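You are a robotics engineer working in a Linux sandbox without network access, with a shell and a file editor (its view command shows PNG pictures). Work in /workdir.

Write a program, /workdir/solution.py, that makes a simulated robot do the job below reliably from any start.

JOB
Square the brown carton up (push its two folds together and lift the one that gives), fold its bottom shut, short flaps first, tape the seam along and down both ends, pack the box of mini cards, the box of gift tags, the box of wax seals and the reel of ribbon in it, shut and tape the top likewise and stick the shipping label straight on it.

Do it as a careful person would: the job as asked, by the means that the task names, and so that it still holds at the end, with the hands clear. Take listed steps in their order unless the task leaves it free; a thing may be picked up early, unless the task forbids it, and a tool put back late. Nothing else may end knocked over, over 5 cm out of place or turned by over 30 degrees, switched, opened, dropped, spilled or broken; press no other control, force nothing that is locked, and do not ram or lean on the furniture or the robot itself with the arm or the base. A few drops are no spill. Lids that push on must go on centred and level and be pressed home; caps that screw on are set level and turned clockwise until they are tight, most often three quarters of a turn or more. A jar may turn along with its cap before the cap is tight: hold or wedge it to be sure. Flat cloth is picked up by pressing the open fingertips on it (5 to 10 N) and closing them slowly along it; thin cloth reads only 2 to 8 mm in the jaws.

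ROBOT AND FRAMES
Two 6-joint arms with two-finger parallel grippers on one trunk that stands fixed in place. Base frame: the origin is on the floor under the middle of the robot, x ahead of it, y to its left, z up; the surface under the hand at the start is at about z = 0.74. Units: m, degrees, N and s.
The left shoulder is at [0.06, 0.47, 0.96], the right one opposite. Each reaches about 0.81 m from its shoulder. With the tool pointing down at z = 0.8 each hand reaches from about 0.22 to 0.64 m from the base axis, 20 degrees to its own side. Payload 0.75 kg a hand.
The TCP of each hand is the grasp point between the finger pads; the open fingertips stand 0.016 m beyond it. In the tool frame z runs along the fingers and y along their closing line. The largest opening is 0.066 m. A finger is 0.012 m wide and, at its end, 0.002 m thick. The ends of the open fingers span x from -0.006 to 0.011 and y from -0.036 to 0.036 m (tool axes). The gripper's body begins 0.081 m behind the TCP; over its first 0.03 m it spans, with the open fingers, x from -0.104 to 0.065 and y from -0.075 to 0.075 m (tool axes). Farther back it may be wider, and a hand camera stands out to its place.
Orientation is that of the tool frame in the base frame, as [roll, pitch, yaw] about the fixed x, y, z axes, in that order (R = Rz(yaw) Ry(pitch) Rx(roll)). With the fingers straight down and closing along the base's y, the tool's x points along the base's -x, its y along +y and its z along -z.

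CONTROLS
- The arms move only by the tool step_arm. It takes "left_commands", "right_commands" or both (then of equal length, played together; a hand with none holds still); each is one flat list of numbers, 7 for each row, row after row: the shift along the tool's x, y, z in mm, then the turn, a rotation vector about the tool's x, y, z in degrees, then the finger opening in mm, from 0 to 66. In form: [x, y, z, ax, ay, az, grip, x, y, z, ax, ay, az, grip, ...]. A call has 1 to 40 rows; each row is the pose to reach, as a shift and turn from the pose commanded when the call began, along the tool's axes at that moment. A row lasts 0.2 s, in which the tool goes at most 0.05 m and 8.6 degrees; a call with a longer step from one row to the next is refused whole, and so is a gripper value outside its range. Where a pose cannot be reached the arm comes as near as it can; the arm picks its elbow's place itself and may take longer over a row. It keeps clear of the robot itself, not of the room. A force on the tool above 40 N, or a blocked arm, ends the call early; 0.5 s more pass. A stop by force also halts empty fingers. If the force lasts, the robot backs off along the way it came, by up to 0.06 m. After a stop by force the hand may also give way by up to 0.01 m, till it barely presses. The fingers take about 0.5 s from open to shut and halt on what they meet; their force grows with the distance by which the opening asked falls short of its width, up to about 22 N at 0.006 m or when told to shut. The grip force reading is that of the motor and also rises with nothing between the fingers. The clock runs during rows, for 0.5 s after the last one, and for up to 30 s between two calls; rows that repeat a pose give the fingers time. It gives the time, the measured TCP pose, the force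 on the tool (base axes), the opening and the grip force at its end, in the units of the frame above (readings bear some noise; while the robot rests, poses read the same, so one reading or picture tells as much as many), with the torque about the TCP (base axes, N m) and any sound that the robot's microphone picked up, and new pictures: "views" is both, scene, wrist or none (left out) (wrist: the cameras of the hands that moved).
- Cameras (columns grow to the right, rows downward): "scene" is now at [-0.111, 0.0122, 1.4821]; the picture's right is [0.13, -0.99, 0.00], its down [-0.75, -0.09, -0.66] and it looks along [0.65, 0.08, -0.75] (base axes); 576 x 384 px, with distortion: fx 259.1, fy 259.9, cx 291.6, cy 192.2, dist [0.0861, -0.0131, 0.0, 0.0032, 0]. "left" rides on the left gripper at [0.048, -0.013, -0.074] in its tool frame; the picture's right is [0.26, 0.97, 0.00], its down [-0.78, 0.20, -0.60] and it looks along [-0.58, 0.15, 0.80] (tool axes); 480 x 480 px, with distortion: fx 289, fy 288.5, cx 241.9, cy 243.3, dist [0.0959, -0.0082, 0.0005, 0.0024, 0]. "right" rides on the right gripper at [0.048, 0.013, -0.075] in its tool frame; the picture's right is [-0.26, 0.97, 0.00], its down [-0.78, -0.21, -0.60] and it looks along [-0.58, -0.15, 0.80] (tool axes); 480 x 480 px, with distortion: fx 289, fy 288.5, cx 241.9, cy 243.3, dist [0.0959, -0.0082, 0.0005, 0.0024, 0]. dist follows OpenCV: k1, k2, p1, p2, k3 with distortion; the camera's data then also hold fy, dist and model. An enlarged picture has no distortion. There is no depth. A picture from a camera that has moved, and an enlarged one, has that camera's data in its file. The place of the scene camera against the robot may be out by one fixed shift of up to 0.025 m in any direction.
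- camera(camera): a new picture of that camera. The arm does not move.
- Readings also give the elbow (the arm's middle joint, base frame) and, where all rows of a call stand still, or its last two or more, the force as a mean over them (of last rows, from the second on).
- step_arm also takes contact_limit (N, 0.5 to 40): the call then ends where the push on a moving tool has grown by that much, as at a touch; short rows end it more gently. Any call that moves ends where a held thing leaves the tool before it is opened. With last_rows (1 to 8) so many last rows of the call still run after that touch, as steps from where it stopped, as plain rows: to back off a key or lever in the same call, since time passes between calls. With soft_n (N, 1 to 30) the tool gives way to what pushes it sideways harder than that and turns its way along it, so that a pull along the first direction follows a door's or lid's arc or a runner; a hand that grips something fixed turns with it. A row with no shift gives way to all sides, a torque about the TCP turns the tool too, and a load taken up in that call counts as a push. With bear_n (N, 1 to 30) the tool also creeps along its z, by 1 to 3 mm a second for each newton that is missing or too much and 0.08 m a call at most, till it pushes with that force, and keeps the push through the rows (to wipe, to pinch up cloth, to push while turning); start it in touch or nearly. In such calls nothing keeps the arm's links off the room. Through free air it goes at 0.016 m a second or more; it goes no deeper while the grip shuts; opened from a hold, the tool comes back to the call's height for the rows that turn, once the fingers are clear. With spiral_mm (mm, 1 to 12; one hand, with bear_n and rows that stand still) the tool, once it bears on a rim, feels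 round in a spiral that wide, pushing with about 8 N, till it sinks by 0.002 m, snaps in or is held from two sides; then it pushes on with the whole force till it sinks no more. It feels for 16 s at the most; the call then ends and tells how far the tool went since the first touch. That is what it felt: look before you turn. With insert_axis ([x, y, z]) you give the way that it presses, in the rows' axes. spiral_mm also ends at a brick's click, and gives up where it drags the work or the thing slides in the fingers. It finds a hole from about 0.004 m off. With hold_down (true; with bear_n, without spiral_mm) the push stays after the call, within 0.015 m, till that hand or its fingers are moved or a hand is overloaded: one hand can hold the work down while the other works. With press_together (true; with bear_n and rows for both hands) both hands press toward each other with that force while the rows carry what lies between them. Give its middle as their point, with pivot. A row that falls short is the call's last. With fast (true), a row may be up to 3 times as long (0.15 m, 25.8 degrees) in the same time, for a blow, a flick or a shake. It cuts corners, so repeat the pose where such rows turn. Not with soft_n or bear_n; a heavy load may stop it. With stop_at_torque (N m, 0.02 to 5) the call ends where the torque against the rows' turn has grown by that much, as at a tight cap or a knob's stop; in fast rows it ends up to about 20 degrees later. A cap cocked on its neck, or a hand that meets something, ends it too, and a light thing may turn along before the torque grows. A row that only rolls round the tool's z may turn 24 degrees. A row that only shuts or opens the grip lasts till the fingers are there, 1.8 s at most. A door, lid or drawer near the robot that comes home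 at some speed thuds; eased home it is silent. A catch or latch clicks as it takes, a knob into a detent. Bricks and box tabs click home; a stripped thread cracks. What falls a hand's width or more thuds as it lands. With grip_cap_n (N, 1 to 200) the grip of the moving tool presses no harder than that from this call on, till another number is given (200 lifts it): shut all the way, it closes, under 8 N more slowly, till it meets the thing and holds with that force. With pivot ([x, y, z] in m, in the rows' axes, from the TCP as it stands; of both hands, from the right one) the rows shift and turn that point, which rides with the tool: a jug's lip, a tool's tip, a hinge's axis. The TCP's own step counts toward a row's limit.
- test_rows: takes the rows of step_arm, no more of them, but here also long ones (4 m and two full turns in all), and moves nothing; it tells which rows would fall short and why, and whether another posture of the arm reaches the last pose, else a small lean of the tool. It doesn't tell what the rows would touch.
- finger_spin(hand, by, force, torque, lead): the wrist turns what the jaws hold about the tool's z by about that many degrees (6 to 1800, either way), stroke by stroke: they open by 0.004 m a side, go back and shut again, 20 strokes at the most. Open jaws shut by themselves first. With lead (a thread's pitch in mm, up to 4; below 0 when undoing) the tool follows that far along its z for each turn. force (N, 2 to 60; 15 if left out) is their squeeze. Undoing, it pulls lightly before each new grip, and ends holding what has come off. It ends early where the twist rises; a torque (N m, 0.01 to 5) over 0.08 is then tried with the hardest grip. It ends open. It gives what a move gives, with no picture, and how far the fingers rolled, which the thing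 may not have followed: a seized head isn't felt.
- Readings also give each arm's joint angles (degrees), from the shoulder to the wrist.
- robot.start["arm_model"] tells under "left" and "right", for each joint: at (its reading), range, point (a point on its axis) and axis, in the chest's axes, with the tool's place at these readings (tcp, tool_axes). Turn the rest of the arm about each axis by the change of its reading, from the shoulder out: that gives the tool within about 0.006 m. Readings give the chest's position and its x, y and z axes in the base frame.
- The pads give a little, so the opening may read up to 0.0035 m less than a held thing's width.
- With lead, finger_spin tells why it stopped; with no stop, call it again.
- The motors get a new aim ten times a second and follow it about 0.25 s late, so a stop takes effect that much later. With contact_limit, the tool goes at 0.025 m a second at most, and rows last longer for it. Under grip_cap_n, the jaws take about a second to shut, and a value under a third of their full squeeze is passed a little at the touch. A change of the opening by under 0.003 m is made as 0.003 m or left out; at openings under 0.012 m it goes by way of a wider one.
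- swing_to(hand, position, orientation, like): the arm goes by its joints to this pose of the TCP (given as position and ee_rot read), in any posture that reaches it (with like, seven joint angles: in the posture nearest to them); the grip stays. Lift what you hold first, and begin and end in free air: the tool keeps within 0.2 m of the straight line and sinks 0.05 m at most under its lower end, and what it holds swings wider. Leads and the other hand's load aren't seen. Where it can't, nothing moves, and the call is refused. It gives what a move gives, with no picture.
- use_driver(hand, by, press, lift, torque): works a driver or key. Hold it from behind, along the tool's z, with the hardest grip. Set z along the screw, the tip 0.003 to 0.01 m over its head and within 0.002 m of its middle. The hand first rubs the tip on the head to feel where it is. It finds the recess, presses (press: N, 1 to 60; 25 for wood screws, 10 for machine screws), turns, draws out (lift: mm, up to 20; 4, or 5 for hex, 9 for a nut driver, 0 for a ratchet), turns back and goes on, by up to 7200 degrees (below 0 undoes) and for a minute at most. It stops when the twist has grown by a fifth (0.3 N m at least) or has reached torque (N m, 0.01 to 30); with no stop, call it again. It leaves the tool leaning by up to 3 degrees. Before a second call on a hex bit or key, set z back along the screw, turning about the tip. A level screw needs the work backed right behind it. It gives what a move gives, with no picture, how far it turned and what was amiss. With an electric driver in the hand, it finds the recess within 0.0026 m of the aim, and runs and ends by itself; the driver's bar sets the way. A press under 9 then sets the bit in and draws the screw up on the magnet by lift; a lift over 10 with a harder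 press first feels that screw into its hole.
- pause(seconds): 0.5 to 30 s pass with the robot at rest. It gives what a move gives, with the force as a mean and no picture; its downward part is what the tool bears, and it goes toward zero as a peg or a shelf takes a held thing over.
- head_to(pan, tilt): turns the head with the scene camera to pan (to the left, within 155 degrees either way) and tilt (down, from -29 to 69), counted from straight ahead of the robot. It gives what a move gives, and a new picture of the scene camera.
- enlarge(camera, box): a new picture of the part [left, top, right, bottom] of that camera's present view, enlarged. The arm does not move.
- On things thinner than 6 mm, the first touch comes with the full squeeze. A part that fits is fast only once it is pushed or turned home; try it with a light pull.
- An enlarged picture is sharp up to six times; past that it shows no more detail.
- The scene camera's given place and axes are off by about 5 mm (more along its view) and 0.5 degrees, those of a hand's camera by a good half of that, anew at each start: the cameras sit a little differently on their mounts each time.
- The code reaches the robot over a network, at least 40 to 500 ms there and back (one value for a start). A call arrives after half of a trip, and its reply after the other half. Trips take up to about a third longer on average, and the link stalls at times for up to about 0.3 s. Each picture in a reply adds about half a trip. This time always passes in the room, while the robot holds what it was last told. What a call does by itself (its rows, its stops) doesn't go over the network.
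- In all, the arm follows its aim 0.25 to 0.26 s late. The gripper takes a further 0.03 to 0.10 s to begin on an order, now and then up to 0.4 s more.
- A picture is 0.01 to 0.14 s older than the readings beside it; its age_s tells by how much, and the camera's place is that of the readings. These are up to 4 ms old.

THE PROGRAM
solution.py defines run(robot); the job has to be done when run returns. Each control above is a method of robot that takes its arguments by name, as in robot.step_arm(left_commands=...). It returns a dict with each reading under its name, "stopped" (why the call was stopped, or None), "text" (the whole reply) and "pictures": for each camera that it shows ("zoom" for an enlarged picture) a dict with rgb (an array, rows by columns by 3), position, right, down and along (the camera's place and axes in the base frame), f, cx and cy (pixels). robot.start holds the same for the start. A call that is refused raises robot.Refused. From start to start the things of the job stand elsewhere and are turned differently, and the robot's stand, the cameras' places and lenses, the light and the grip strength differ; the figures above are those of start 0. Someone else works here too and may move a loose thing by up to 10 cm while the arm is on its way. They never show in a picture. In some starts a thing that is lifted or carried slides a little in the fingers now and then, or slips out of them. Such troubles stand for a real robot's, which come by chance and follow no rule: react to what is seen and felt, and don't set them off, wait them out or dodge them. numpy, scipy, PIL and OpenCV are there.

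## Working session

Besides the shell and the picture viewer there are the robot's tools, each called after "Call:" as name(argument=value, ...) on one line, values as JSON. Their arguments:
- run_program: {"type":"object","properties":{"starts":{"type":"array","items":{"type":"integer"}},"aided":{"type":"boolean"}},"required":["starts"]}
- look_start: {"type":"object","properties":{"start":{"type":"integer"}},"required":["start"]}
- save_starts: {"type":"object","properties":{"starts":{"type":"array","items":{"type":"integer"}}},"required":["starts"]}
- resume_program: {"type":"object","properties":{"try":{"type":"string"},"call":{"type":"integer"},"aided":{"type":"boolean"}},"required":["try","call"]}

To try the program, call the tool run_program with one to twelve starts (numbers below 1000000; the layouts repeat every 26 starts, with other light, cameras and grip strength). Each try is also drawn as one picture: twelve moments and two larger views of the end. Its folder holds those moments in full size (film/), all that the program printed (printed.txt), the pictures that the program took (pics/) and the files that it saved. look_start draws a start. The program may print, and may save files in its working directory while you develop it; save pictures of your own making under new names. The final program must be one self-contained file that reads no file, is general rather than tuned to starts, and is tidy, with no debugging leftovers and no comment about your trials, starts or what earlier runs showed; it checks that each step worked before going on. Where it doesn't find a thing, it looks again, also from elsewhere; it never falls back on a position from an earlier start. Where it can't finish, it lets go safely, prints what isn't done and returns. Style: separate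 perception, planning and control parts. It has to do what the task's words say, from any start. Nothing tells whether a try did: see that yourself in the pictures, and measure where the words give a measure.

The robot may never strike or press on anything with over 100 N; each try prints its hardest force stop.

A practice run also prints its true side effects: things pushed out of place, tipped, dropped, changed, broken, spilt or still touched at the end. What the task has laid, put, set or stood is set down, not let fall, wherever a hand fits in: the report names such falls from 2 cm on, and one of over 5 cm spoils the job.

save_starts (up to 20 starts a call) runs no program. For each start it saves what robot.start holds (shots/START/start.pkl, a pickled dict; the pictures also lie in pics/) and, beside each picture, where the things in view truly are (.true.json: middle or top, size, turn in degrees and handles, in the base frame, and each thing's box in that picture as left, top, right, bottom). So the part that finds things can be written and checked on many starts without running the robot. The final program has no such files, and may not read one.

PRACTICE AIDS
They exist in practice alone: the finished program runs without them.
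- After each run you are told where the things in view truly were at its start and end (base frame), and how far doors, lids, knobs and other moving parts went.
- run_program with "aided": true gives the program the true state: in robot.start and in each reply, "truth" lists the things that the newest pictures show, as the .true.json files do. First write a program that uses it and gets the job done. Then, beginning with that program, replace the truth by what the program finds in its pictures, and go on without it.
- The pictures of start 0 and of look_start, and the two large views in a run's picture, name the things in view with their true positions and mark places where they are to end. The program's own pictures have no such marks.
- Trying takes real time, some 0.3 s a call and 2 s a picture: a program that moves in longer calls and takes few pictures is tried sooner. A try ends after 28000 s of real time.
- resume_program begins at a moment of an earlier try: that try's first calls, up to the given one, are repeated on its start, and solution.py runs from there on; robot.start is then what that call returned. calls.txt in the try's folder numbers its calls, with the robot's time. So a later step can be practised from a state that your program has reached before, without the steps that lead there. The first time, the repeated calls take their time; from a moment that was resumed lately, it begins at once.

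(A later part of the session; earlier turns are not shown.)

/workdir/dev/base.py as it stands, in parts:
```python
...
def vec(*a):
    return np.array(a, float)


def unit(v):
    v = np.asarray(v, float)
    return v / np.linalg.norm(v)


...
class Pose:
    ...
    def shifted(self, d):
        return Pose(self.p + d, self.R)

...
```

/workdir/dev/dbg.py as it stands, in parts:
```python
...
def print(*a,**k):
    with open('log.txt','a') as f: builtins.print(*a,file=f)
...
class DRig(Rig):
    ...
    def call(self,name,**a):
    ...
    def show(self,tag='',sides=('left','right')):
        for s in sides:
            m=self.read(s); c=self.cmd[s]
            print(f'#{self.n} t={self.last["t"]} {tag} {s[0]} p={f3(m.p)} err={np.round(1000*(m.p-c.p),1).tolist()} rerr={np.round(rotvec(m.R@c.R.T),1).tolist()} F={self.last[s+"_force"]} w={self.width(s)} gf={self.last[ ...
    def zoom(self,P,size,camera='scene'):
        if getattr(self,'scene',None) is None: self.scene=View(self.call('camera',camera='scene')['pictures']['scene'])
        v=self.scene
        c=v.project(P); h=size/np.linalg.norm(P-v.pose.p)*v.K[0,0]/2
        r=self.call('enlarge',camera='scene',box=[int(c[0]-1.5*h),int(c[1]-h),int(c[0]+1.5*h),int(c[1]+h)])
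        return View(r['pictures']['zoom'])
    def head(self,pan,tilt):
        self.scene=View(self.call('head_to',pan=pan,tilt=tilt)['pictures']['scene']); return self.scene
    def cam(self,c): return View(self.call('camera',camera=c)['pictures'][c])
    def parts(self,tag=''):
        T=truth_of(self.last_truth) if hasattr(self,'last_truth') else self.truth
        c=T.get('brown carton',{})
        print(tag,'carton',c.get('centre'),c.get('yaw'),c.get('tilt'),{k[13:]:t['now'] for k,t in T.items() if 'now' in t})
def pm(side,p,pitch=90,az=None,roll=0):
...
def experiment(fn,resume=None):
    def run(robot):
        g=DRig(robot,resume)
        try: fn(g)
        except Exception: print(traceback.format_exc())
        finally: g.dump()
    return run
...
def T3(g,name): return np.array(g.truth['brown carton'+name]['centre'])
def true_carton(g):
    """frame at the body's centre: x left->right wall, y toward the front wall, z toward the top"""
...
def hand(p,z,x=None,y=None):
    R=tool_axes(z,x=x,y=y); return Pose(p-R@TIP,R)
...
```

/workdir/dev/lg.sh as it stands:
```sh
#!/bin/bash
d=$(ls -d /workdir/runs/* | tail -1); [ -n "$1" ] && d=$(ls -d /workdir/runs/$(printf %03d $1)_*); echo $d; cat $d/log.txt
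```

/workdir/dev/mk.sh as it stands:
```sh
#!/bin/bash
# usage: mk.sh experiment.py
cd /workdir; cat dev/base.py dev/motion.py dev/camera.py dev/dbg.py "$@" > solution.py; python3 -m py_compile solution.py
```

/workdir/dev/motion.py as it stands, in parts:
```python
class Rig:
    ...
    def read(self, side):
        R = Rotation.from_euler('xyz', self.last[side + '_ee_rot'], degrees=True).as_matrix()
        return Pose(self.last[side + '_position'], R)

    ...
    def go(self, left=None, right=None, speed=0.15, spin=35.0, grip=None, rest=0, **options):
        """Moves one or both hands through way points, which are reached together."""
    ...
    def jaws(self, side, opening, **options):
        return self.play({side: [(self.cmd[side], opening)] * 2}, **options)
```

```bash
cd /workdir && dev/lg.sh; dev/mm.py 3 0.7 - L9
```

```text
/workdir/runs/016_start16
P([0.4088 0.0334 0.86  ] z[-0. -0. -1.] x[-0.01 -1.    0.  ]) 82.7
#33 t=53.7 pre l p=[0.4107, 0.1776, 0.9711] err=[0.3, -0.1, 7.9] rerr=[-0.3, -1.0, -0.1] F=[1.9, 0.4, 6.1] w=0.0 gf=24.7 q=[20, 12, 110, 66, 57, -110]
#33 t=53.7 pre r p=[0.4081, -0.1114, 0.9714] err=[0.5, -1.7, 8.2] rerr=[-0.5, -1.3, 0.1] F=[3.1, -0.8, 4.7] w=0.0 gf=25.8 q=[30, 15, 104, 67, 49, -102]
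pre carton [0.338, 0.043, 0.86] -91.0 90 {'left bottom flap': -0.0, 'right bottom flap': -0.0, 'left wall': 82.7, 'right wall': 82.7, 'front bottom flap': 0.2, 'back bottom flap': -0.9, 'left top flap': -0.0, 'back wall': 97.3, 'right top flap': -0.0}
#35 t=56.5 90 l p=[0.4084, 0.1018, 0.9338] err=[-1.2, 2.4, 8.9] rerr=[-0.7, -0.8, 0.3] F=[-10.5, 9.0, 4.6] w=0.0 gf=24.7 q=[34, 19, 98, 47, 47, -84]
#35 t=56.5 90 r p=[0.4097, -0.036, 0.9268] err=[1.3, -4.6, 1.9] rerr=[-0.2, -0.9, -0.2] F=[-10.1, -10.9, 1.3] w=0.0 gf=24.9 q=[42, 27, 87, 42, 44, -73]
90 carton [0.34, 0.039, 0.86] -42.0 90 {'left bottom flap': 2.9, 'right bottom flap': 1.5, 'back bottom flap': -1.5, 'front bottom flap': -1.3, 'left wall': 34.6, 'right wall': 34.6, 'back wall': 145.4, 'left top flap': -0.0, 'right top flap': -0.0}
rel carton [0.343, 0.003, 0.86] -44.0 90 {'right bottom flap': 0.9, 'left bottom flap': 1.1, 'front bottom flap': -1.2, 'back bottom flap': -1.3, 'left wall': 61.1, 'right wall': 61.1, 'back wall': 118.9, 'left top flap': -0.0, 'right top flap': -0.0}
#39 t=60.8 120 l p=[0.4108, 0.0986, 0.9251] err=[1.2, -2.1, 21.9] rerr=[-1.8, -1.9, 0.4] F=[-14.0, 12.0, 13.3] w=0.0 gf=24.3 q=[38, 21, 93, 31, 49, -70]
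#39 t=60.8 120 r p=[0.4147, -0.0357, 0.9132] err=[6.3, -3.0, 10.0] rerr=[0.4, -1.7, -1.1] F=[-10.2, -13.4, 5.0] w=0.0 gf=26.1 q=[44, 30, 80, 25, 50, -58]
120 carton [0.342, 0.042, 0.86] -42.0 90 {'left bottom flap': 3.5, 'right bottom flap': 2.1, 'front bottom flap': -1.3, 'back bottom flap': -1.4, 'left wall': 32.3, 'right wall': 32.3, 'back wall': 147.7, 'left top flap': -0.0, 'right top flap': -0.0}
rel carton [0.342, 0.018, 0.88] -42.0 92 {'left bottom flap': 1.4, 'right bottom flap': 1.0, 'right wall': 49.8, 'left wall': 49.8, 'back bottom flap': -1.3, 'front bottom flap': -1.3, 'back wall': 130.2, 'right top flap': -0.0, 'left top flap': -0.0}
#43 t=65.0 140 l p=[0.4112, 0.0998, 0.9244] err=[1.5, -7.9, 33.5] rerr=[-3.7, -2.7, 0.2] F=[-13.4, 7.2, 17.8] w=0.0 gf=25.4 q=[40, 22, 90, 23, 52, -63]
#43 t=65.0 140 r p=[0.4158, -0.0359, 0.9138] err=[7.5, 3.8, 22.9] rerr=[2.5, -2.6, -0.8] F=[-7.3, -8.4, 11.0] w=0.0 gf=25.6 q=[46, 31, 76, 18, 54, -52]
140 carton [0.342, 0.044, 0.86] -43.0 90 {'left bottom flap': 3.3, 'right bottom flap': 1.8, 'front bottom flap': -1.2, 'back bottom flap': -1.3, 'left wall': 32.5, 'right wall': 32.5, 'back wall': 147.5, 'left top flap': -0.0, 'right top flap': -1.1}
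rel carton [0.339, 0.031, 0.872] -42.0 93 {'left bottom flap': 1.4, 'right bottom flap': 1.4, 'left wall': 39.2, 'right wall': 39.2, 'front bottom flap': -1.2, 'back bottom flap': -1.3, 'back wall': 140.8, 'right top flap': -1.4, 'left top flap': -0.0}
#47 t=68.8 155 l p=[0.4103, 0.1162, 0.8926] err=[0.5, -0.8, 8.9] rerr=[-0.6, -0.6, 0.0] F=[1.4, -0.9, 5.0] w=0.0 gf=24.9 q=[38, 24, 92, 22, 51, -64]
#47 t=68.8 155 r p=[0.4122, -0.0386, 0.9135] err=[4.0, 10.4, 29.8] rerr=[3.1, -2.6, -0.6] F=[6.9, 8.9, 22.1] w=0.0 gf=25.9 q=[45, 30, 78, 19, 53, -53]
155 carton [0.34, 0.042, 0.861] -43.0 89 {'right bottom flap': 1.4, 'left wall': 39.4, 'left bottom flap': 1.4, 'right wall': 39.4, 'back bottom flap': -1.3, 'front bottom flap': -1.2, 'back wall': 140.6, 'left top flap': -0.0, 'front top flap': -1.5}
rel carton [0.322, 0.013, 0.862] -24.0 91 {'back bottom flap': -1.3, 'right bottom flap': 1.2, 'back wall': 136.0, 'right wall': 44.0, 'front bottom flap': -1.2, 'left bottom flap': 1.2, 'left wall': 44.0, 'back top flap': -0.0, 'right top flap': -1.4}
wall 44 s, sim 70.6
/workdir/runs/016_start16 9 (1209, 804)
```

View /workdir/out/m.png

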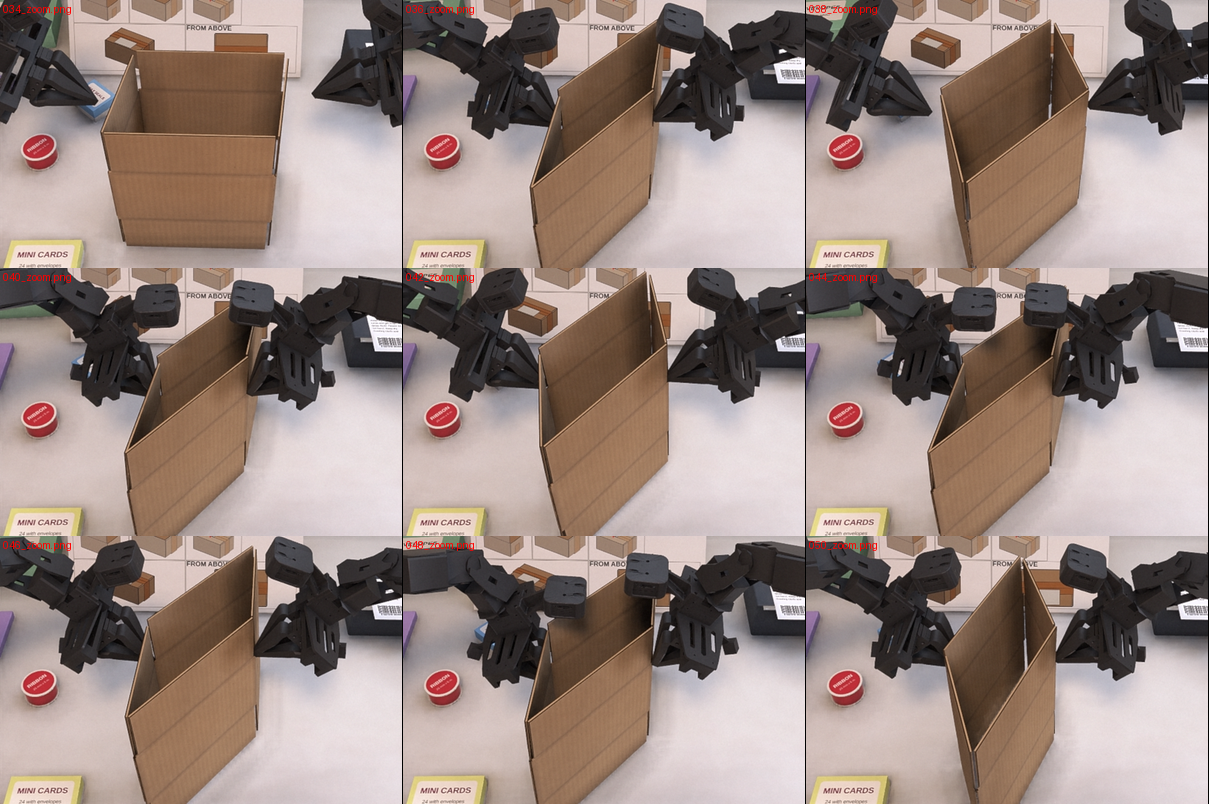

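```bash
cd /workdir && python3 - <<'E'
s=open('dev/dbg.py').read()
s=s.replace("""{k[13:]:t['now'] for k,t in T.items() if 'now' in t})""","""' '.join(f"{''.join(w[0] for w in k[13:].split()[:2]).replace('bb','Bb').replace('bt','Bt')}={t['now']}" for k,t in sorted(T.items()) if 'now' in t and (t['now']>2 or t['now']<-2)))""")
open('dev/dbg.py','w').write(s)
E
cat > exp/e12.py <<'E'
def main(g):
    g.head(0,42)
    C,w=true_carton(g); print(C,w)
    def look(tag): g.zoom(C.p+0.04*Z,0.36); g.parts(tag)
    SG=dict(left=-1,right=1)
    H={s:T3(g,f' {s} wall')*vec(1,1,0)+0.907*Z for s in SG}; ex=unit(H['right']-H['left'])
    def at(s,a,r=0.055,gap=0.004,pitch=None):
        i=-SG[s]*ex; c,n=np.cos(np.radians(a)),np.sin(np.radians(a))
        p=np.radians(np.interp(a,[0,90,140],[35,50,68]) if pitch is None else pitch)
        return hand(H[s]+r*(Z*c+i*n)+gap*(Z*n-i*c)-0.006*Z,i*np.cos(p)-Z*np.sin(p),x=-Z-i)
    g.go(**{s:[at(s,0,0.13,0.05),at(s,0,gap=0.03)] for s in SG},grip=62); g.show('pre')
    for a in (5,12,20,30,45,60,90):
        g.go(**{s:at(s,a) for s in SG},speed=0.04); g.show(f'{a}'); look(f'{a}')
        if true_carton(g)[1]<60: return
    g.go(**{s:[at(s,a) for a in (70,50,30,10)] for s in SG},speed=0.1); look('rel')
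run=experiment(main,('015_start16',31))
E
dev/mk.sh exp/e12.py
```

```text
(no output)
```

Call:
resume_program(try="015_start16", call=31, aided=true)

```text
start 16: the program ran to its end; ended at 59 s after 10 calls; force stops 0; side effects: order left bottom is still touched; order right bottom is still touched; order front bottom is still touched; picture: runs/017_start16/film.png
truly, at the start (base frame, m): brown carton middle [0.44, 0.0, 0.741], turned -90.0 degrees; box of mini cards middle [0.299, 0.243, 0.757], turned -88.0 degrees; brown carton inside top [0.395, 0.0, 0.813], turned -90.0 degrees; box of gift tags middle [0.345, 0.384, 0.754], turned -103.0 degrees; box of wax seals middle [0.606, 0.231, 0.755], turned -131.0 degrees; reel of ribbon middle [0.492, 0.278, 0.754], turned -41.0 degrees; shipping label middle [0.648, -0.27, 0.815], turned -90.0 degrees; brown carton back bottom flap middle [0.355, -0.14, 0.75], turned to 0.0 degrees (shut 90.0, open 0.0); brown carton front bottom flap middle [0.355, 0.0, 0.741], turned to 0.0 degrees (shut 90.0, open 0.0); brown carton back wall middle [0.44, -0.14, 0.75], turned to 178.0 degrees (shut 90.0, open 0.0); brown carton left bottom flap middle [0.358, 0.03, 0.747], turned to 0.0 degrees (shut 90.0, open 0.0); brown carton left wall middle [0.44, 0.03, 0.747], turned to 2.0 degrees (shut 90.0, open 0.0); brown carton back top flap middle [0.525, -0.14, 0.75], turned to 0.0 degrees (shut 90.0, open 0.0); brown carton front top flap middle [0.525, 0.0, 0.741], turned to 0.0 degrees (shut 90.0, open 0.0); brown carton left top flap middle [0.522, 0.03, 0.747], turned to 0.0 degrees (shut 90.0, open 0.0); blue tape gun middle [0.474, -0.416, 0.769], turned 10.0 degrees
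truly, at the end (base frame, m): brown carton middle [0.321, 0.028, 0.86], turned -53.0 degrees; box of mini cards middle [0.299, 0.243, 0.757], turned -88.0 degrees; brown carton inside top [0.378, 0.071, 0.905], turned -53.0 degrees; box of gift tags middle [0.345, 0.384, 0.754], turned -103.0 degrees; box of wax seals middle [0.606, 0.231, 0.755], turned -131.0 degrees; reel of ribbon middle [0.493, 0.297, 0.754], turned -41.0 degrees; shipping label middle [0.648, -0.27, 0.815], turned -90.0 degrees; brown carton right bottom flap middle [0.452, -0.049, 0.942], turned to 2.7 degrees (shut 90.0, open 0.0); brown carton left bottom flap middle [0.331, 0.109, 0.942], turned to 4.8 degrees (shut 90.0, open 0.0); brown carton back bottom flap middle [0.464, 0.034, 0.946], turned to -1.1 degrees (shut 90.0, open 0.0); brown carton right wall middle [0.453, -0.05, 0.86], turned to 54.1 degrees (shut 90.0, open 0.0); brown carton left wall middle [0.331, 0.112, 0.86], turned to 54.1 degrees (shut 90.0, open 0.0); brown carton front bottom flap middle [0.32, 0.028, 0.946], turned to -0.5 degrees (shut 90.0, open 0.0); brown carton back wall middle [0.463, 0.034, 0.86], turned to 125.9 degrees (shut 90.0, open 0.0); brown carton right top flap middle [0.452, -0.05, 0.778], turned to -0.0 degrees (shut 90.0, open 0.0); brown carton left top flap middle [0.331, 0.112, 0.778], turned to -0.0 degrees (shut 90.0, open 0.0)
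truly, parts that move: brown carton back bottom flap turns from 90 (shut) to 0 (open) degrees: 0 at the start, -1.1 to 0 on the way, -1.1 at the end; brown carton front bottom flap turns from 90 (shut) to 0 (open) degrees: 0 at the start, -0.5 to 0.2 on the way, -0.5 at the end; brown carton back wall turns from 90 (shut) to 0 (open) degrees: 178 at the start, 97.3 to 178 on the way, 125.9 at the end; brown carton left bottom flap turns from 90 (shut) to 0 (open) degrees: 0 at the start, 0 to 10 on the way, 4.8 at the end; brown carton left wall turns from 90 (shut) to 0 (open) degrees: 2 at the start, 2 to 82.7 on the way, 54.1 at the end; brown carton back top flap turns from 90 (shut) to 0 (open) degrees: 0 at the start, 0 to 0.2 on the way, 0.2 at the end; brown carton front top flap turns from 90 (shut) to 0 (open) degrees: 0 at the start, 0 to 1.4 on the way, 1.4 at the end; brown carton left top flap turns from 90 (shut) to 0 (open) degrees: 0 at the start, 0 to 0 on the way, -0 at the end
```

```bash
cd /workdir && dev/lg.sh | cut -c1-150; dev/mm.py 4 0.6 - L8
```

```text
/workdir/runs/017_start16
P([0.4088 0.0334 0.86  ] z[-0. -0. -1.] x[-0.01 -1.    0.  ]) 82.7
#33 t=53.7 pre l p=[0.4102, 0.1783, 0.975] err=[-0.2, 0.6, 7.8] rerr=[-0.2, -1.1, -0.1] F=[1.8, 0.4, 6.2] w=0.062 gf=0.1 q=[20, 11, 110, 66, 58, -109]
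#33 t=53.7 pre r p=[0.408, -0.1114, 0.9753] err=[0.4, -1.7, 8.1] rerr=[-0.2, -1.2, -0.1] F=[3.1, -0.8, 4.8] w=0.0618 gf=0.0 q=[30, 14, 104, 67, 50, -1
#34 t=55.1 5 l p=[0.4079, 0.1488, 0.9716] err=[-2.2, 2.1, 4.1] rerr=[-0.4, -0.7, -0.3] F=[-10.8, 6.3, 1.1] w=0.062 gf=0.0 q=[24, 13, 108, 66, 54, -106
#34 t=55.1 5 r p=[0.4057, -0.0819, 0.9686] err=[-2.2, -3.2, 1.1] rerr=[-0.3, -0.8, 0.2] F=[-11.0, -9.4, 0.6] w=0.0618 gf=0.2 q=[33, 18, 101, 66, 47, -
5 carton [0.333, 0.034, 0.86] -86.0 90 bw=97.3 lw=82.7 rw=82.7
#36 t=56.2 12 l p=[0.4084, 0.1427, 0.9715] err=[-1.6, 2.9, 4.2] rerr=[-0.3, -0.6, 0.1] F=[-10.6, 8.5, 0.0] w=0.062 gf=0.0 q=[26, 13, 106, 64, 53, -103
#36 t=56.2 12 r p=[0.406, -0.0761, 0.9684] err=[-2.0, -4.3, 1.1] rerr=[-0.4, -0.7, -0.1] F=[-10.9, -11.3, 0.7] w=0.0618 gf=0.0 q=[34, 18, 99, 63, 46, 
12 carton [0.331, 0.033, 0.86] -85.0 90 bw=98.9 lb=6.5 lw=81.1 rb=7.3 rw=81.1
#38 t=57.4 20 l p=[0.4078, 0.1356, 0.9703] err=[-2.2, 3.7, 4.4] rerr=[-0.5, -0.6, -0.1] F=[-10.6, 8.0, 1.0] w=0.062 gf=0.2 q=[27, 14, 105, 63, 53, -10
#38 t=57.4 20 r p=[0.4073, -0.0682, 0.9674] err=[-0.7, -4.3, 1.5] rerr=[-0.3, -0.7, -0.1] F=[-11.0, -11.4, 0.6] w=0.0618 gf=0.1 q=[36, 19, 97, 60, 46,
20 carton [0.327, 0.034, 0.86] -69.0 90 bw=115.0 lb=6.6 lw=65.0 rb=7.2 rw=65.0
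#40 t=58.7 30 l p=[0.4076, 0.1259, 0.9659] err=[-2.3, 3.3, 3.1] rerr=[-0.2, -0.8, -0.1] F=[-11.2, 8.3, 0.4] w=0.062 gf=0.0 q=[29, 14, 104, 60, 51, -98
#40 t=58.7 30 r p=[0.4076, -0.0582, 0.9635] err=[-0.5, -3.6, 0.7] rerr=[-0.4, -0.7, -0.1] F=[-10.7, -10.9, 0.2] w=0.0618 gf=0.0 q=[37, 20, 95, 57, 45,
30 carton [0.321, 0.028, 0.86] -53.0 90 bw=125.8 lb=4.8 lw=54.2 rb=2.7 rw=54.2
wall 21 s, sim 58.7
/workdir/runs/017_start16 5 (1380, 460)
```

View /workdir/out/m.png

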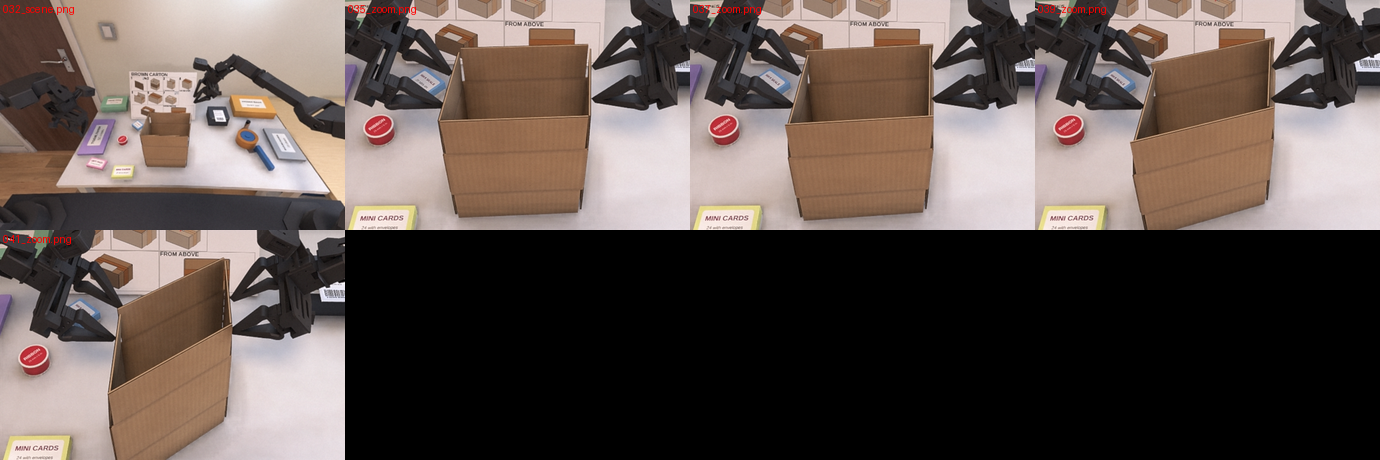

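```bash
cd /workdir && dev/mm.py 2 1.35 - 37 39
```

```text
/workdir/runs/017_start16 2 (1554, 518)
```

View /workdir/out/m.png

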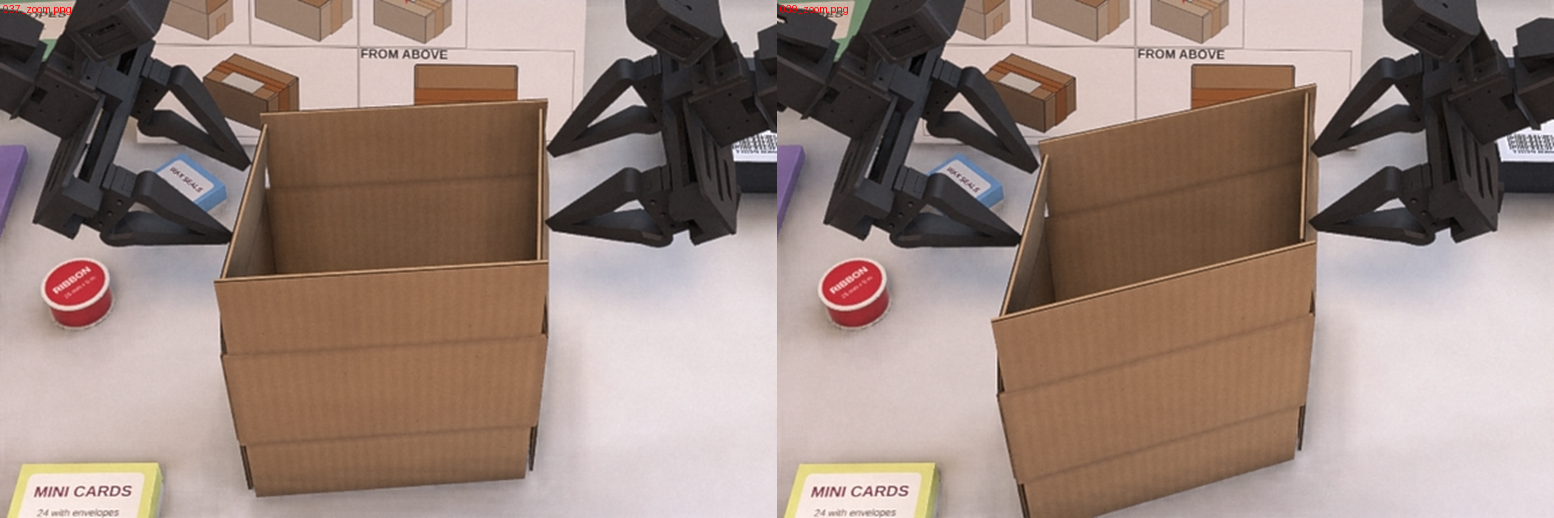

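```bash
cd /workdir && cat > exp/e13.py <<'E'
def main(g):
    g.head(0,42); g.parts('0')
    for s in (1,2,5):
        g.call('pause',seconds=s); g.cam('scene'); g.parts(str(g.last['t']))
run=experiment(main,('017_start16',36))
E
dev/mk.sh exp/e13.py
```

```text
(no output)
```

Call:
resume_program(try="017_start16", call=36, aided=true)

```text
start 16: the program ran to its end; ended at 68 s after 7 calls; force stops 0; side effects: order left bottom is still touched; order right bottom is still touched; picture: runs/018_start16/film.png
truly, at the start (base frame, m): brown carton middle [0.44, 0.0, 0.741], turned -90.0 degrees; box of mini cards middle [0.299, 0.243, 0.757], turned -88.0 degrees; brown carton inside top [0.395, 0.0, 0.813], turned -90.0 degrees; box of gift tags middle [0.345, 0.384, 0.754], turned -103.0 degrees; box of wax seals middle [0.606, 0.231, 0.755], turned -131.0 degrees; reel of ribbon middle [0.492, 0.278, 0.754], turned -41.0 degrees; shipping label middle [0.648, -0.27, 0.815], turned -90.0 degrees; brown carton back bottom flap middle [0.355, -0.14, 0.75], turned to 0.0 degrees (shut 90.0, open 0.0); brown carton front bottom flap middle [0.355, 0.0, 0.741], turned to 0.0 degrees (shut 90.0, open 0.0); brown carton back wall middle [0.44, -0.14, 0.75], turned to 178.0 degrees (shut 90.0, open 0.0); brown carton left bottom flap middle [0.358, 0.03, 0.747], turned to 0.0 degrees (shut 90.0, open 0.0); brown carton left wall middle [0.44, 0.03, 0.747], turned to 2.0 degrees (shut 90.0, open 0.0); brown carton back top flap middle [0.525, -0.14, 0.75], turned to 0.0 degrees (shut 90.0, open 0.0); brown carton front top flap middle [0.525, 0.0, 0.741], turned to 0.0 degrees (shut 90.0, open 0.0); brown carton left top flap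 middle [0.522, 0.03, 0.747], turned to 0.0 degrees (shut 90.0, open 0.0); blue tape gun middle [0.474, -0.416, 0.769], turned 10.0 degrees
truly, at the end (base frame, m): brown carton middle [0.331, 0.033, 0.86], turned -85.0 degrees; box of mini cards middle [0.299, 0.243, 0.757], turned -88.0 degrees; brown carton inside top [0.402, 0.04, 0.905], turned -85.0 degrees; box of gift tags middle [0.345, 0.384, 0.754], turned -103.0 degrees; box of wax seals middle [0.606, 0.231, 0.755], turned -131.0 degrees; reel of ribbon middle [0.493, 0.297, 0.754], turned -41.0 degrees; shipping label middle [0.648, -0.27, 0.815], turned -90.0 degrees; brown carton left bottom flap middle [0.393, 0.126, 0.942], turned to 7.3 degrees (shut 90.0, open 0.0); brown carton right bottom flap middle [0.411, -0.066, 0.942], turned to 8.6 degrees (shut 90.0, open 0.0); brown carton left wall middle [0.393, 0.131, 0.86], turned to 81.1 degrees (shut 90.0, open 0.0); brown carton right wall middle [0.411, -0.072, 0.86], turned to 81.1 degrees (shut 90.0, open 0.0); brown carton back bottom flap middle [0.474, 0.025, 0.946], turned to -0.9 degrees (shut 90.0, open 0.0); brown carton front bottom flap middle [0.331, 0.033, 0.946], turned to 0.1 degrees (shut 90.0, open 0.0); brown carton back wall middle [0.473, 0.025, 0.86], turned to 98.9 degrees (shut 90.0, open 0.0); brown carton left top flap middle [0.393, 0.131, 0.778], turned to -0.0 degrees (shut 90.0, open 0.0); brown carton front top flap middle [0.331, 0.034, 0.775], turned to 1.3 degrees (shut 90.0, open 0.0)
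truly, parts that move: brown carton back bottom flap turns from 90 (shut) to 0 (open) degrees: 0 at the start, -0.9 to 0 on the way, -0.9 at the end; brown carton front bottom flap turns from 90 (shut) to 0 (open) degrees: 0 at the start, 0 to 0.2 on the way, 0.1 at the end; brown carton back wall turns from 90 (shut) to 0 (open) degrees: 178 at the start, 97.3 to 178 on the way, 98.9 at the end; brown carton left bottom flap turns from 90 (shut) to 0 (open) degrees: 0 at the start, 0 to 7.3 on the way, 7.3 at the end; brown carton left wall turns from 90 (shut) to 0 (open) degrees: 2 at the start, 2 to 82.7 on the way, 81.1 at the end; brown carton back top flap turns from 90 (shut) to 0 (open) degrees: 0 at the start, 0 to 0.2 on the way, 0.1 at the end; brown carton front top flap turns from 90 (shut) to 0 (open) degrees: 0 at the start, 0 to 1.4 on the way, 1.3 at the end; brown carton left top flap turns from 90 (shut) to 0 (open) degrees: 0 at the start, 0 to 0 on the way, -0 at the end
```

```bash
cd /workdir && dev/lg.sh | cut -c1-150
```

```text
/workdir/runs/018_start16
0 carton [0.331, 0.033, 0.86] -85.0 90 bw=98.9 lb=6.5 lw=81.1 rb=7.6
59.2 carton [0.331, 0.033, 0.86] -85.0 90 bw=98.9 lb=6.7 lw=81.1 rb=7.8
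62.1 carton [0.331, 0.033, 0.86] -85.0 90 bw=98.9 lb=7.0 lw=81.1 rb=8.2
68.0 carton [0.331, 0.033, 0.86] -85.0 90 bw=98.9 lb=7.3 lw=81.1 rb=8.6
wall 17 s, sim 68.0
```

```bash
cd /workdir
cat > exp/e14.py <<'E'
def main(g):
    g.head(0,42)
    g.go(right=g.cmd['right'].shifted(-0.008*Z),speed=0.04); g.cam('scene')
    C,w=true_carton(g); print(C,w)
    def look(tag): g.zoom(C.p+0.04*Z,0.36); g.parts(tag)
    SG=dict(left=-1,right=1)
    def frame():
        H={s:T3(g,f' {s} wall')*vec(1,1,0)+0.907*Z for s in SG}; return H,unit(H['right']-H['left'])
    H,ex=frame(); ey=np.cross(-Z,ex)
    def at(s,a,r=0.052,gap=0.004,pitch=None,y=0):
        i=-SG[s]*ex; c,n=np.cos(np.radians(a)),np.sin(np.radians(a))
        p=np.radians(np.interp(a,[0,90,140],[30,42,68]) if pitch is None else pitch)
        return hand(H[s]+r*(Z*c+i*n)+gap*(Z*n-i*c)-0.006*Z+y*ey,i*np.cos(p)-Z*np.sin(p),x=-Z-i)
    s='left'; y=-0.025
    g.go(left=[at(s,0,0.13,0.05,y=y),at(s,0,gap=0.03,y=y)],grip=0)
    for a in (10,25,45,70,95):
        g.go(left=at(s,a,y=y),speed=0.05); g.show(f'{a}',[s]); look(f'{a}')
    g.go(left=[at(s,a,y=y) for a in (70,50,30,10,-10)],speed=0.1); look('rel')
    g.jaws('right',40); R=g.cmd['right']
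    g.go(right=[R.shifted(-0.06*R.R[:,2]),at('right',0,0.15,0.06),at('right',0,gap=0.03)]); look('free')
    H,ex=frame()
    g.go(**{s:at(s,0,gap=0.02) for s in SG},grip=0)
    for a in (20,45,70,90):
        g.go(**{s:at(s,a) for s in SG},speed=0.05); g.show(f'{a}'); look(f'{a}')
        if true_carton(g)[1]<60: return
run=experiment(main,('015_start16',28))
E
dev/mk.sh exp/e14.py
```

```text
(no output)
```

Call:
resume_program(try="015_start16", call=28, aided=true)

```text
start 16: the program ran to its end; ended at 73 s after 28 calls; force stops 0; side effects: order left bottom is still touched; order right bottom is still touched; picture: runs/019_start16/film.png
truly, at the start (base frame, m): brown carton middle [0.44, 0.0, 0.741], turned -90.0 degrees; box of mini cards middle [0.299, 0.243, 0.757], turned -88.0 degrees; brown carton inside top [0.395, 0.0, 0.813], turned -90.0 degrees; box of gift tags middle [0.345, 0.384, 0.754], turned -103.0 degrees; box of wax seals middle [0.606, 0.231, 0.755], turned -131.0 degrees; reel of ribbon middle [0.492, 0.278, 0.754], turned -41.0 degrees; shipping label middle [0.648, -0.27, 0.815], turned -90.0 degrees; brown carton back bottom flap middle [0.355, -0.14, 0.75], turned to 0.0 degrees (shut 90.0, open 0.0); brown carton front bottom flap middle [0.355, 0.0, 0.741], turned to 0.0 degrees (shut 90.0, open 0.0); brown carton back wall middle [0.44, -0.14, 0.75], turned to 178.0 degrees (shut 90.0, open 0.0); brown carton left bottom flap middle [0.358, 0.03, 0.747], turned to 0.0 degrees (shut 90.0, open 0.0); brown carton left wall middle [0.44, 0.03, 0.747], turned to 2.0 degrees (shut 90.0, open 0.0); brown carton back top flap middle [0.525, -0.14, 0.75], turned to 0.0 degrees (shut 90.0, open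 0.0); brown carton front top flap middle [0.525, 0.0, 0.741], turned to 0.0 degrees (shut 90.0, open 0.0); brown carton left top flap middle [0.522, 0.03, 0.747], turned to 0.0 degrees (shut 90.0, open 0.0); blue tape gun middle [0.474, -0.416, 0.769], turned 10.0 degrees
truly, at the end (base frame, m): brown carton middle [0.335, -0.011, 0.86], turned -91.0 degrees; box of mini cards middle [0.299, 0.243, 0.757], turned -88.0 degrees; brown carton inside top [0.407, -0.011, 0.905], turned -91.0 degrees; box of gift tags middle [0.345, 0.384, 0.754], turned -103.0 degrees; box of wax seals middle [0.606, 0.231, 0.755], turned -131.0 degrees; reel of ribbon middle [0.493, 0.297, 0.754], turned -41.0 degrees; shipping label middle [0.648, -0.27, 0.815], turned -90.0 degrees; brown carton left bottom flap middle [0.408, 0.055, 0.906], turned to 91.8 degrees (shut 90.0, open 0.0); brown carton right bottom flap middle [0.406, -0.077, 0.911], turned to 82.8 degrees (shut 90.0, open 0.0); brown carton left wall middle [0.408, 0.091, 0.86], turned to 90.3 degrees (shut 90.0, open 0.0); brown carton right wall middle [0.406, -0.112, 0.86], turned to 90.3 degrees (shut 90.0, open 0.0); brown carton back bottom flap middle [0.478, -0.011, 0.946], turned to 1.2 degrees (shut 90.0, open 0.0); brown carton front bottom flap middle [0.335, -0.011, 0.946], turned to 0.1 degrees (shut 90.0, open 0.0); brown carton back wall middle [0.478, -0.011, 0.86], turned to 89.7 degrees (shut 90.0, open 0.0); brown carton left top flap middle [0.408, 0.091, 0.778], turned to -0.0 degrees (shut 90.0, open 0.0); brown carton right top flap middle [0.406, -0.112, 0.778], turned to -0.0 degrees (shut 90.0, open 0.0)
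truly, parts that move: brown carton back bottom flap turns from 90 (shut) to 0 (open) degrees: 0 at the start, -5.9 to 1.7 on the way, 1.2 at the end; brown carton front bottom flap turns from 90 (shut) to 0 (open) degrees: 0 at the start, 0 to 0.2 on the way, 0.1 at the end; brown carton back wall turns from 90 (shut) to 0 (open) degrees: 178 at the start, 57.6 to 178 on the way, 89.7 at the end; brown carton left bottom flap turns from 90 (shut) to 0 (open) degrees: 0 at the start, 0 to 91.8 on the way, 91.8 at the end; brown carton left wall turns from 90 (shut) to 0 (open) degrees: 2 at the start, 2 to 122.4 on the way, 90.3 at the end; brown carton back top flap turns from 90 (shut) to 0 (open) degrees: 0 at the start, -1.1 to 0 on the way, -1 at the end; brown carton front top flap turns from 90 (shut) to 0 (open) degrees: 0 at the start, 0 to 0 on the way, 0 at the end; brown carton left top flap turns from 90 (shut) to 0 (open) degrees: 0 at the start, 0 to 0 on the way, -0 at the end
```

```bash
cd /workdir && dev/lg.sh | cut -c1-125; dev/mm.py 4 0.6 - L11
```

```text
/workdir/runs/019_start16
P([0.4043 0.025  0.8668] z[ 0.01   0.07  -0.998] x[-0.05  -0.996 -0.07 ]) 82.2
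#33 t=53.3 10 l p=[0.4333, 0.1343, 0.9673] err=[-2.1, 2.4, 3.9] rerr=[-0.5, -0.5, 0.2] F=[-9.7, 6.6, -0.1] w=0.0 gf=18.0 q=[2
10 carton [0.334, 0.038, 0.867] -93.0 89 bw=98.0 lw=82.0 rw=82.0
#35 t=54.6 25 l p=[0.4355, 0.1233, 0.9646] err=[0.9, 5.0, 3.9] rerr=[-0.3, -0.6, 0.3] F=[-11.2, 9.6, 1.9] w=0.0 gf=17.6 q=[25
25 carton [0.331, 0.02, 0.867] -92.0 90 bw=90.8 lb=7.8 lw=89.3 rw=89.2
#37 t=55.9 45 l p=[0.4355, 0.1095, 0.9561] err=[1.8, 7.3, 4.1] rerr=[-0.2, -0.9, 0.5] F=[-11.8, 11.3, 1.3] w=0.0 gf=18.2 q=[2
45 carton [0.335, -0.013, 0.866] -93.0 91 bw=78.6 lb=9.3 lw=101.4 rw=101.4
#39 t=57.4 70 l p=[0.4326, 0.0943, 0.9386] err=[-0.4, 6.3, 4.0] rerr=[0.2, -0.7, 0.3] F=[-13.0, 13.7, 1.8] w=0.0 gf=18.5 q=[3
70 carton [0.345, -0.049, 0.86] -94.0 89 bw=66.7 lb=9.3 lw=113.3 rw=113.3
#41 t=58.9 95 l p=[0.4313, 0.0857, 0.9184] err=[-1.4, 3.5, 4.9] rerr=[-0.2, -0.5, 0.1] F=[-11.6, 11.2, 3.2] w=0.0 gf=18.1 q=[
95 carton [0.355, -0.069, 0.861] -94.0 89 bw=57.6 lw=122.4 rw=122.4
rel carton [0.335, -0.019, 0.86] -93.0 90 bw=78.4 lw=101.6 rw=101.6
free carton [0.335, -0.009, 0.86] -91.0 90 bw=87.5 lw=92.5 rw=92.5
#49 t=68.1 20 l p=[0.4075, 0.0997, 0.9637] err=[-0.5, 6.6, 1.7] rerr=[-0.2, -0.4, 0.4] F=[-9.2, 10.1, 1.1] w=0.0 gf=17.6 q=[3
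#49 t=68.1 20 r p=[0.4058, -0.11, 0.9631] err=[-0.2, -3.9, 1.1] rerr=[-0.2, -0.9, -0.4] F=[-10.9, -11.1, 0.8] w=0.0 gf=25.9 q
20 carton [0.335, -0.01, 0.86] -91.0 90 bw=89.8 lb=12.0 lw=90.2 rb=12.5 rw=90.2
#51 t=69.8 45 l p=[0.4096, 0.0791, 0.9572] err=[1.8, 6.6, 5.2] rerr=[-0.3, -0.8, 0.4] F=[-10.2, 11.3, 2.3] w=0.0 gf=17.8 q=[3
#51 t=69.8 45 r p=[0.4078, -0.0908, 0.9546] err=[1.6, -5.3, 2.6] rerr=[-0.3, -0.9, -0.4] F=[-11.5, -11.3, 1.4] w=0.0 gf=25.6 
45 carton [0.336, -0.01, 0.86] -91.0 90 bw=89.7 lb=36.1 lw=90.3 rb=33.5 rw=90.3
#53 t=71.3 70 l p=[0.4093, 0.0639, 0.9415] err=[1.7, 5.6, 6.9] rerr=[-0.6, -0.9, 0.3] F=[-9.5, 11.9, 4.4] w=0.0 gf=17.9 q=[36
#53 t=71.3 70 r p=[0.4082, -0.0758, 0.9403] err=[1.8, -4.5, 5.7] rerr=[0.1, -1.3, -0.3] F=[-8.5, -9.5, 3.9] w=0.0 gf=25.9 q=[
70 carton [0.335, -0.01, 0.86] -91.0 90 bw=89.7 lb=67.9 lw=90.3 rb=59.0 rw=90.3
#55 t=72.7 90 l p=[0.4073, 0.0545, 0.9261] err=[-0.3, 1.3, 8.5] rerr=[-0.6, -0.7, 0.1] F=[-8.6, 8.5, 4.1] w=0.0 gf=18.1 q=[37
#55 t=72.7 90 r p=[0.4083, -0.0691, 0.9226] err=[1.9, -2.9, 5.0] rerr=[0.0, -1.2, -0.2] F=[-9.1, -9.2, 3.6] w=0.0 gf=26.0 q=[
90 carton [0.335, -0.011, 0.86] -91.0 90 bw=89.7 lb=91.7 lw=90.3 rb=82.7 rw=90.3
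wall 46 s, sim 72.7
/workdir/runs/019_start16 11 (1380, 690)
```

View /workdir/out/m.png

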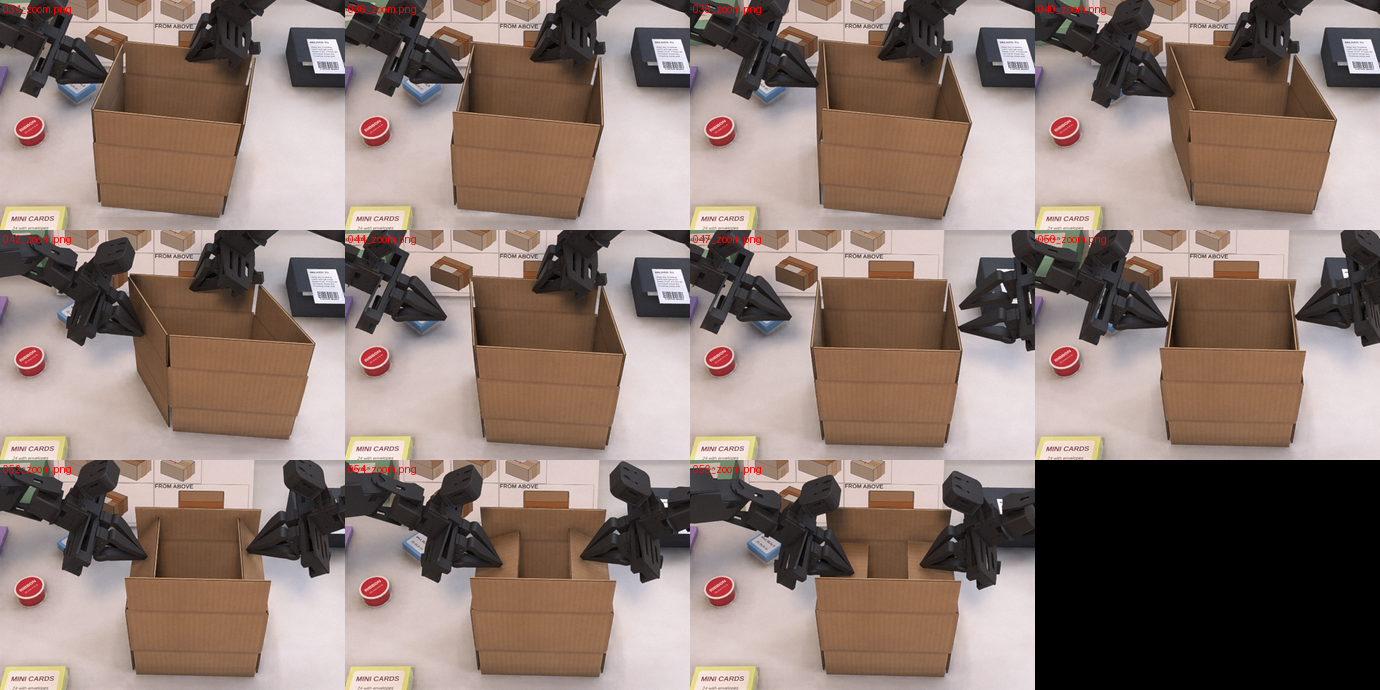

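```bash
cd /workdir
cat > exp/e15.py <<'E'
def main(g):
    g.head(0,42)
    C,w=true_carton(g); print(C,w)
    def look(tag): g.zoom(C.p+0.04*Z,0.36); g.parts(tag)
    SG=dict(left=-1,right=1)
    H={s:C@vec(SG[s]*0.1015,0,-0.047) for s in SG}; ex=C.R[:,0]
    def at(s,a,r=0.045,gap=0.004):
        i=-SG[s]*ex; c,n=np.cos(np.radians(a)),np.sin(np.radians(a))
        p=np.radians(np.interp(a,[0,90,140],[30,42,68]))
        return hand(H[s]+r*(Z*c+i*n)+gap*(Z*n-i*c)-0.006*Z,i*np.cos(p)-Z*np.sin(p),x=-Z-i)
    def sweep(a,b,**k):
        g.go(**{s:[at(s,t) for t in np.linspace(a,b,1+abs(b-a)//10)] for s in SG},**k)
    sweep(90,20,speed=0.1); look('rel')
    last=20
    for top in (120,140,160):
        sweep(last,top,speed=0.06); g.show(f'{top}'); look(f'{top}')
        last=top-80
        sweep(top,last,speed=0.1); look('rel')
    g.call('pause',seconds=10); look('10s')
run=experiment(main,('019_start16',55))
E
dev/mk.sh exp/e15.py
```

```text
(no output)
```

Call:
resume_program(try="019_start16", call=55, aided=true)

```text
start 16: the program ran to its end; ended at 100 s after 17 calls; force stops 0; side effects: order left bottom is still touched; order right bottom is still touched; picture: runs/020_start16/film.png
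truly, at the start (base frame, m): brown carton middle [0.44, 0.0, 0.741], turned -90.0 degrees; box of mini cards middle [0.299, 0.243, 0.757], turned -88.0 degrees; brown carton inside top [0.395, 0.0, 0.813], turned -90.0 degrees; box of gift tags middle [0.345, 0.384, 0.754], turned -103.0 degrees; box of wax seals middle [0.606, 0.231, 0.755], turned -131.0 degrees; reel of ribbon middle [0.492, 0.278, 0.754], turned -41.0 degrees; shipping label middle [0.648, -0.27, 0.815], turned -90.0 degrees; brown carton back bottom flap middle [0.355, -0.14, 0.75], turned to 0.0 degrees (shut 90.0, open 0.0); brown carton front bottom flap middle [0.355, 0.0, 0.741], turned to 0.0 degrees (shut 90.0, open 0.0); brown carton back wall middle [0.44, -0.14, 0.75], turned to 178.0 degrees (shut 90.0, open 0.0); brown carton left bottom flap middle [0.358, 0.03, 0.747], turned to 0.0 degrees (shut 90.0, open 0.0); brown carton left wall middle [0.44, 0.03, 0.747], turned to 2.0 degrees (shut 90.0, open 0.0); brown carton back top flap middle [0.525, -0.14, 0.75], turned to 0.0 degrees (shut 90.0, open 0.0); brown carton front top flap middle [0.525, 0.0, 0.741], turned to 0.0 degrees (shut 90.0, open 0.0); brown carton left top flap middle [0.522, 0.03, 0.747], turned to 0.0 degrees (shut 90.0, open 0.0); blue tape gun middle [0.474, -0.416, 0.769], turned 10.0 degrees
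truly, at the end (base frame, m): brown carton middle [0.338, -0.012, 0.86], turned -91.0 degrees; box of mini cards middle [0.299, 0.243, 0.757], turned -88.0 degrees; brown carton inside top [0.409, -0.014, 0.905], turned -91.0 degrees; box of gift tags middle [0.345, 0.384, 0.754], turned -103.0 degrees; box of wax seals middle [0.606, 0.231, 0.755], turned -131.0 degrees; reel of ribbon middle [0.493, 0.297, 0.754], turned -41.0 degrees; shipping label middle [0.648, -0.27, 0.815], turned -90.0 degrees; brown carton left bottom flap middle [0.411, 0.053, 0.896], turned to 107.4 degrees (shut 90.0, open 0.0); brown carton right bottom flap middle [0.408, -0.081, 0.906], turned to 91.2 degrees (shut 90.0, open 0.0); brown carton left wall middle [0.412, 0.087, 0.86], turned to 89.2 degrees (shut 90.0, open 0.0); brown carton right wall middle [0.407, -0.116, 0.86], turned to 89.2 degrees (shut 90.0, open 0.0); brown carton back bottom flap middle [0.48, -0.017, 0.946], turned to 1.1 degrees (shut 90.0, open 0.0); brown carton front bottom flap middle [0.339, -0.012, 0.946], turned to 1.4 degrees (shut 90.0, open 0.0); brown carton back wall middle [0.481, -0.017, 0.86], turned to 90.8 degrees (shut 90.0, open 0.0); brown carton left top flap middle [0.412, 0.087, 0.778], turned to -0.0 degrees (shut 90.0, open 0.0); brown carton right top flap middle [0.407, -0.116, 0.778], turned to -0.0 degrees (shut 90.0, open 0.0)
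truly, parts that move: brown carton back bottom flap turns from 90 (shut) to 0 (open) degrees: 0 at the start, -1.4 to 1.7 on the way, 1.1 at the end; brown carton front bottom flap turns from 90 (shut) to 0 (open) degrees: 0 at the start, 0 to 5.4 on the way, 1.4 at the end; brown carton back wall turns from 90 (shut) to 0 (open) degrees: 178 at the start, 57.6 to 178 on the way, 90.8 at the end; brown carton left bottom flap turns from 90 (shut) to 0 (open) degrees: 0 at the start, 0 to 147 on the way, 107.4 at the end; brown carton left wall turns from 90 (shut) to 0 (open) degrees: 2 at the start, 2 to 122.4 on the way, 89.2 at the end; brown carton back top flap turns from 90 (shut) to 0 (open) degrees: 0 at the start, -1.1 to 0 on the way, -0.7 at the end; brown carton front top flap turns from 90 (shut) to 0 (open) degrees: 0 at the start, 0 to 1.4 on the way, 0.8 at the end; brown carton left top flap turns from 90 (shut) to 0 (open) degrees: 0 at the start, 0 to 0 on the way, -0 at the end
```

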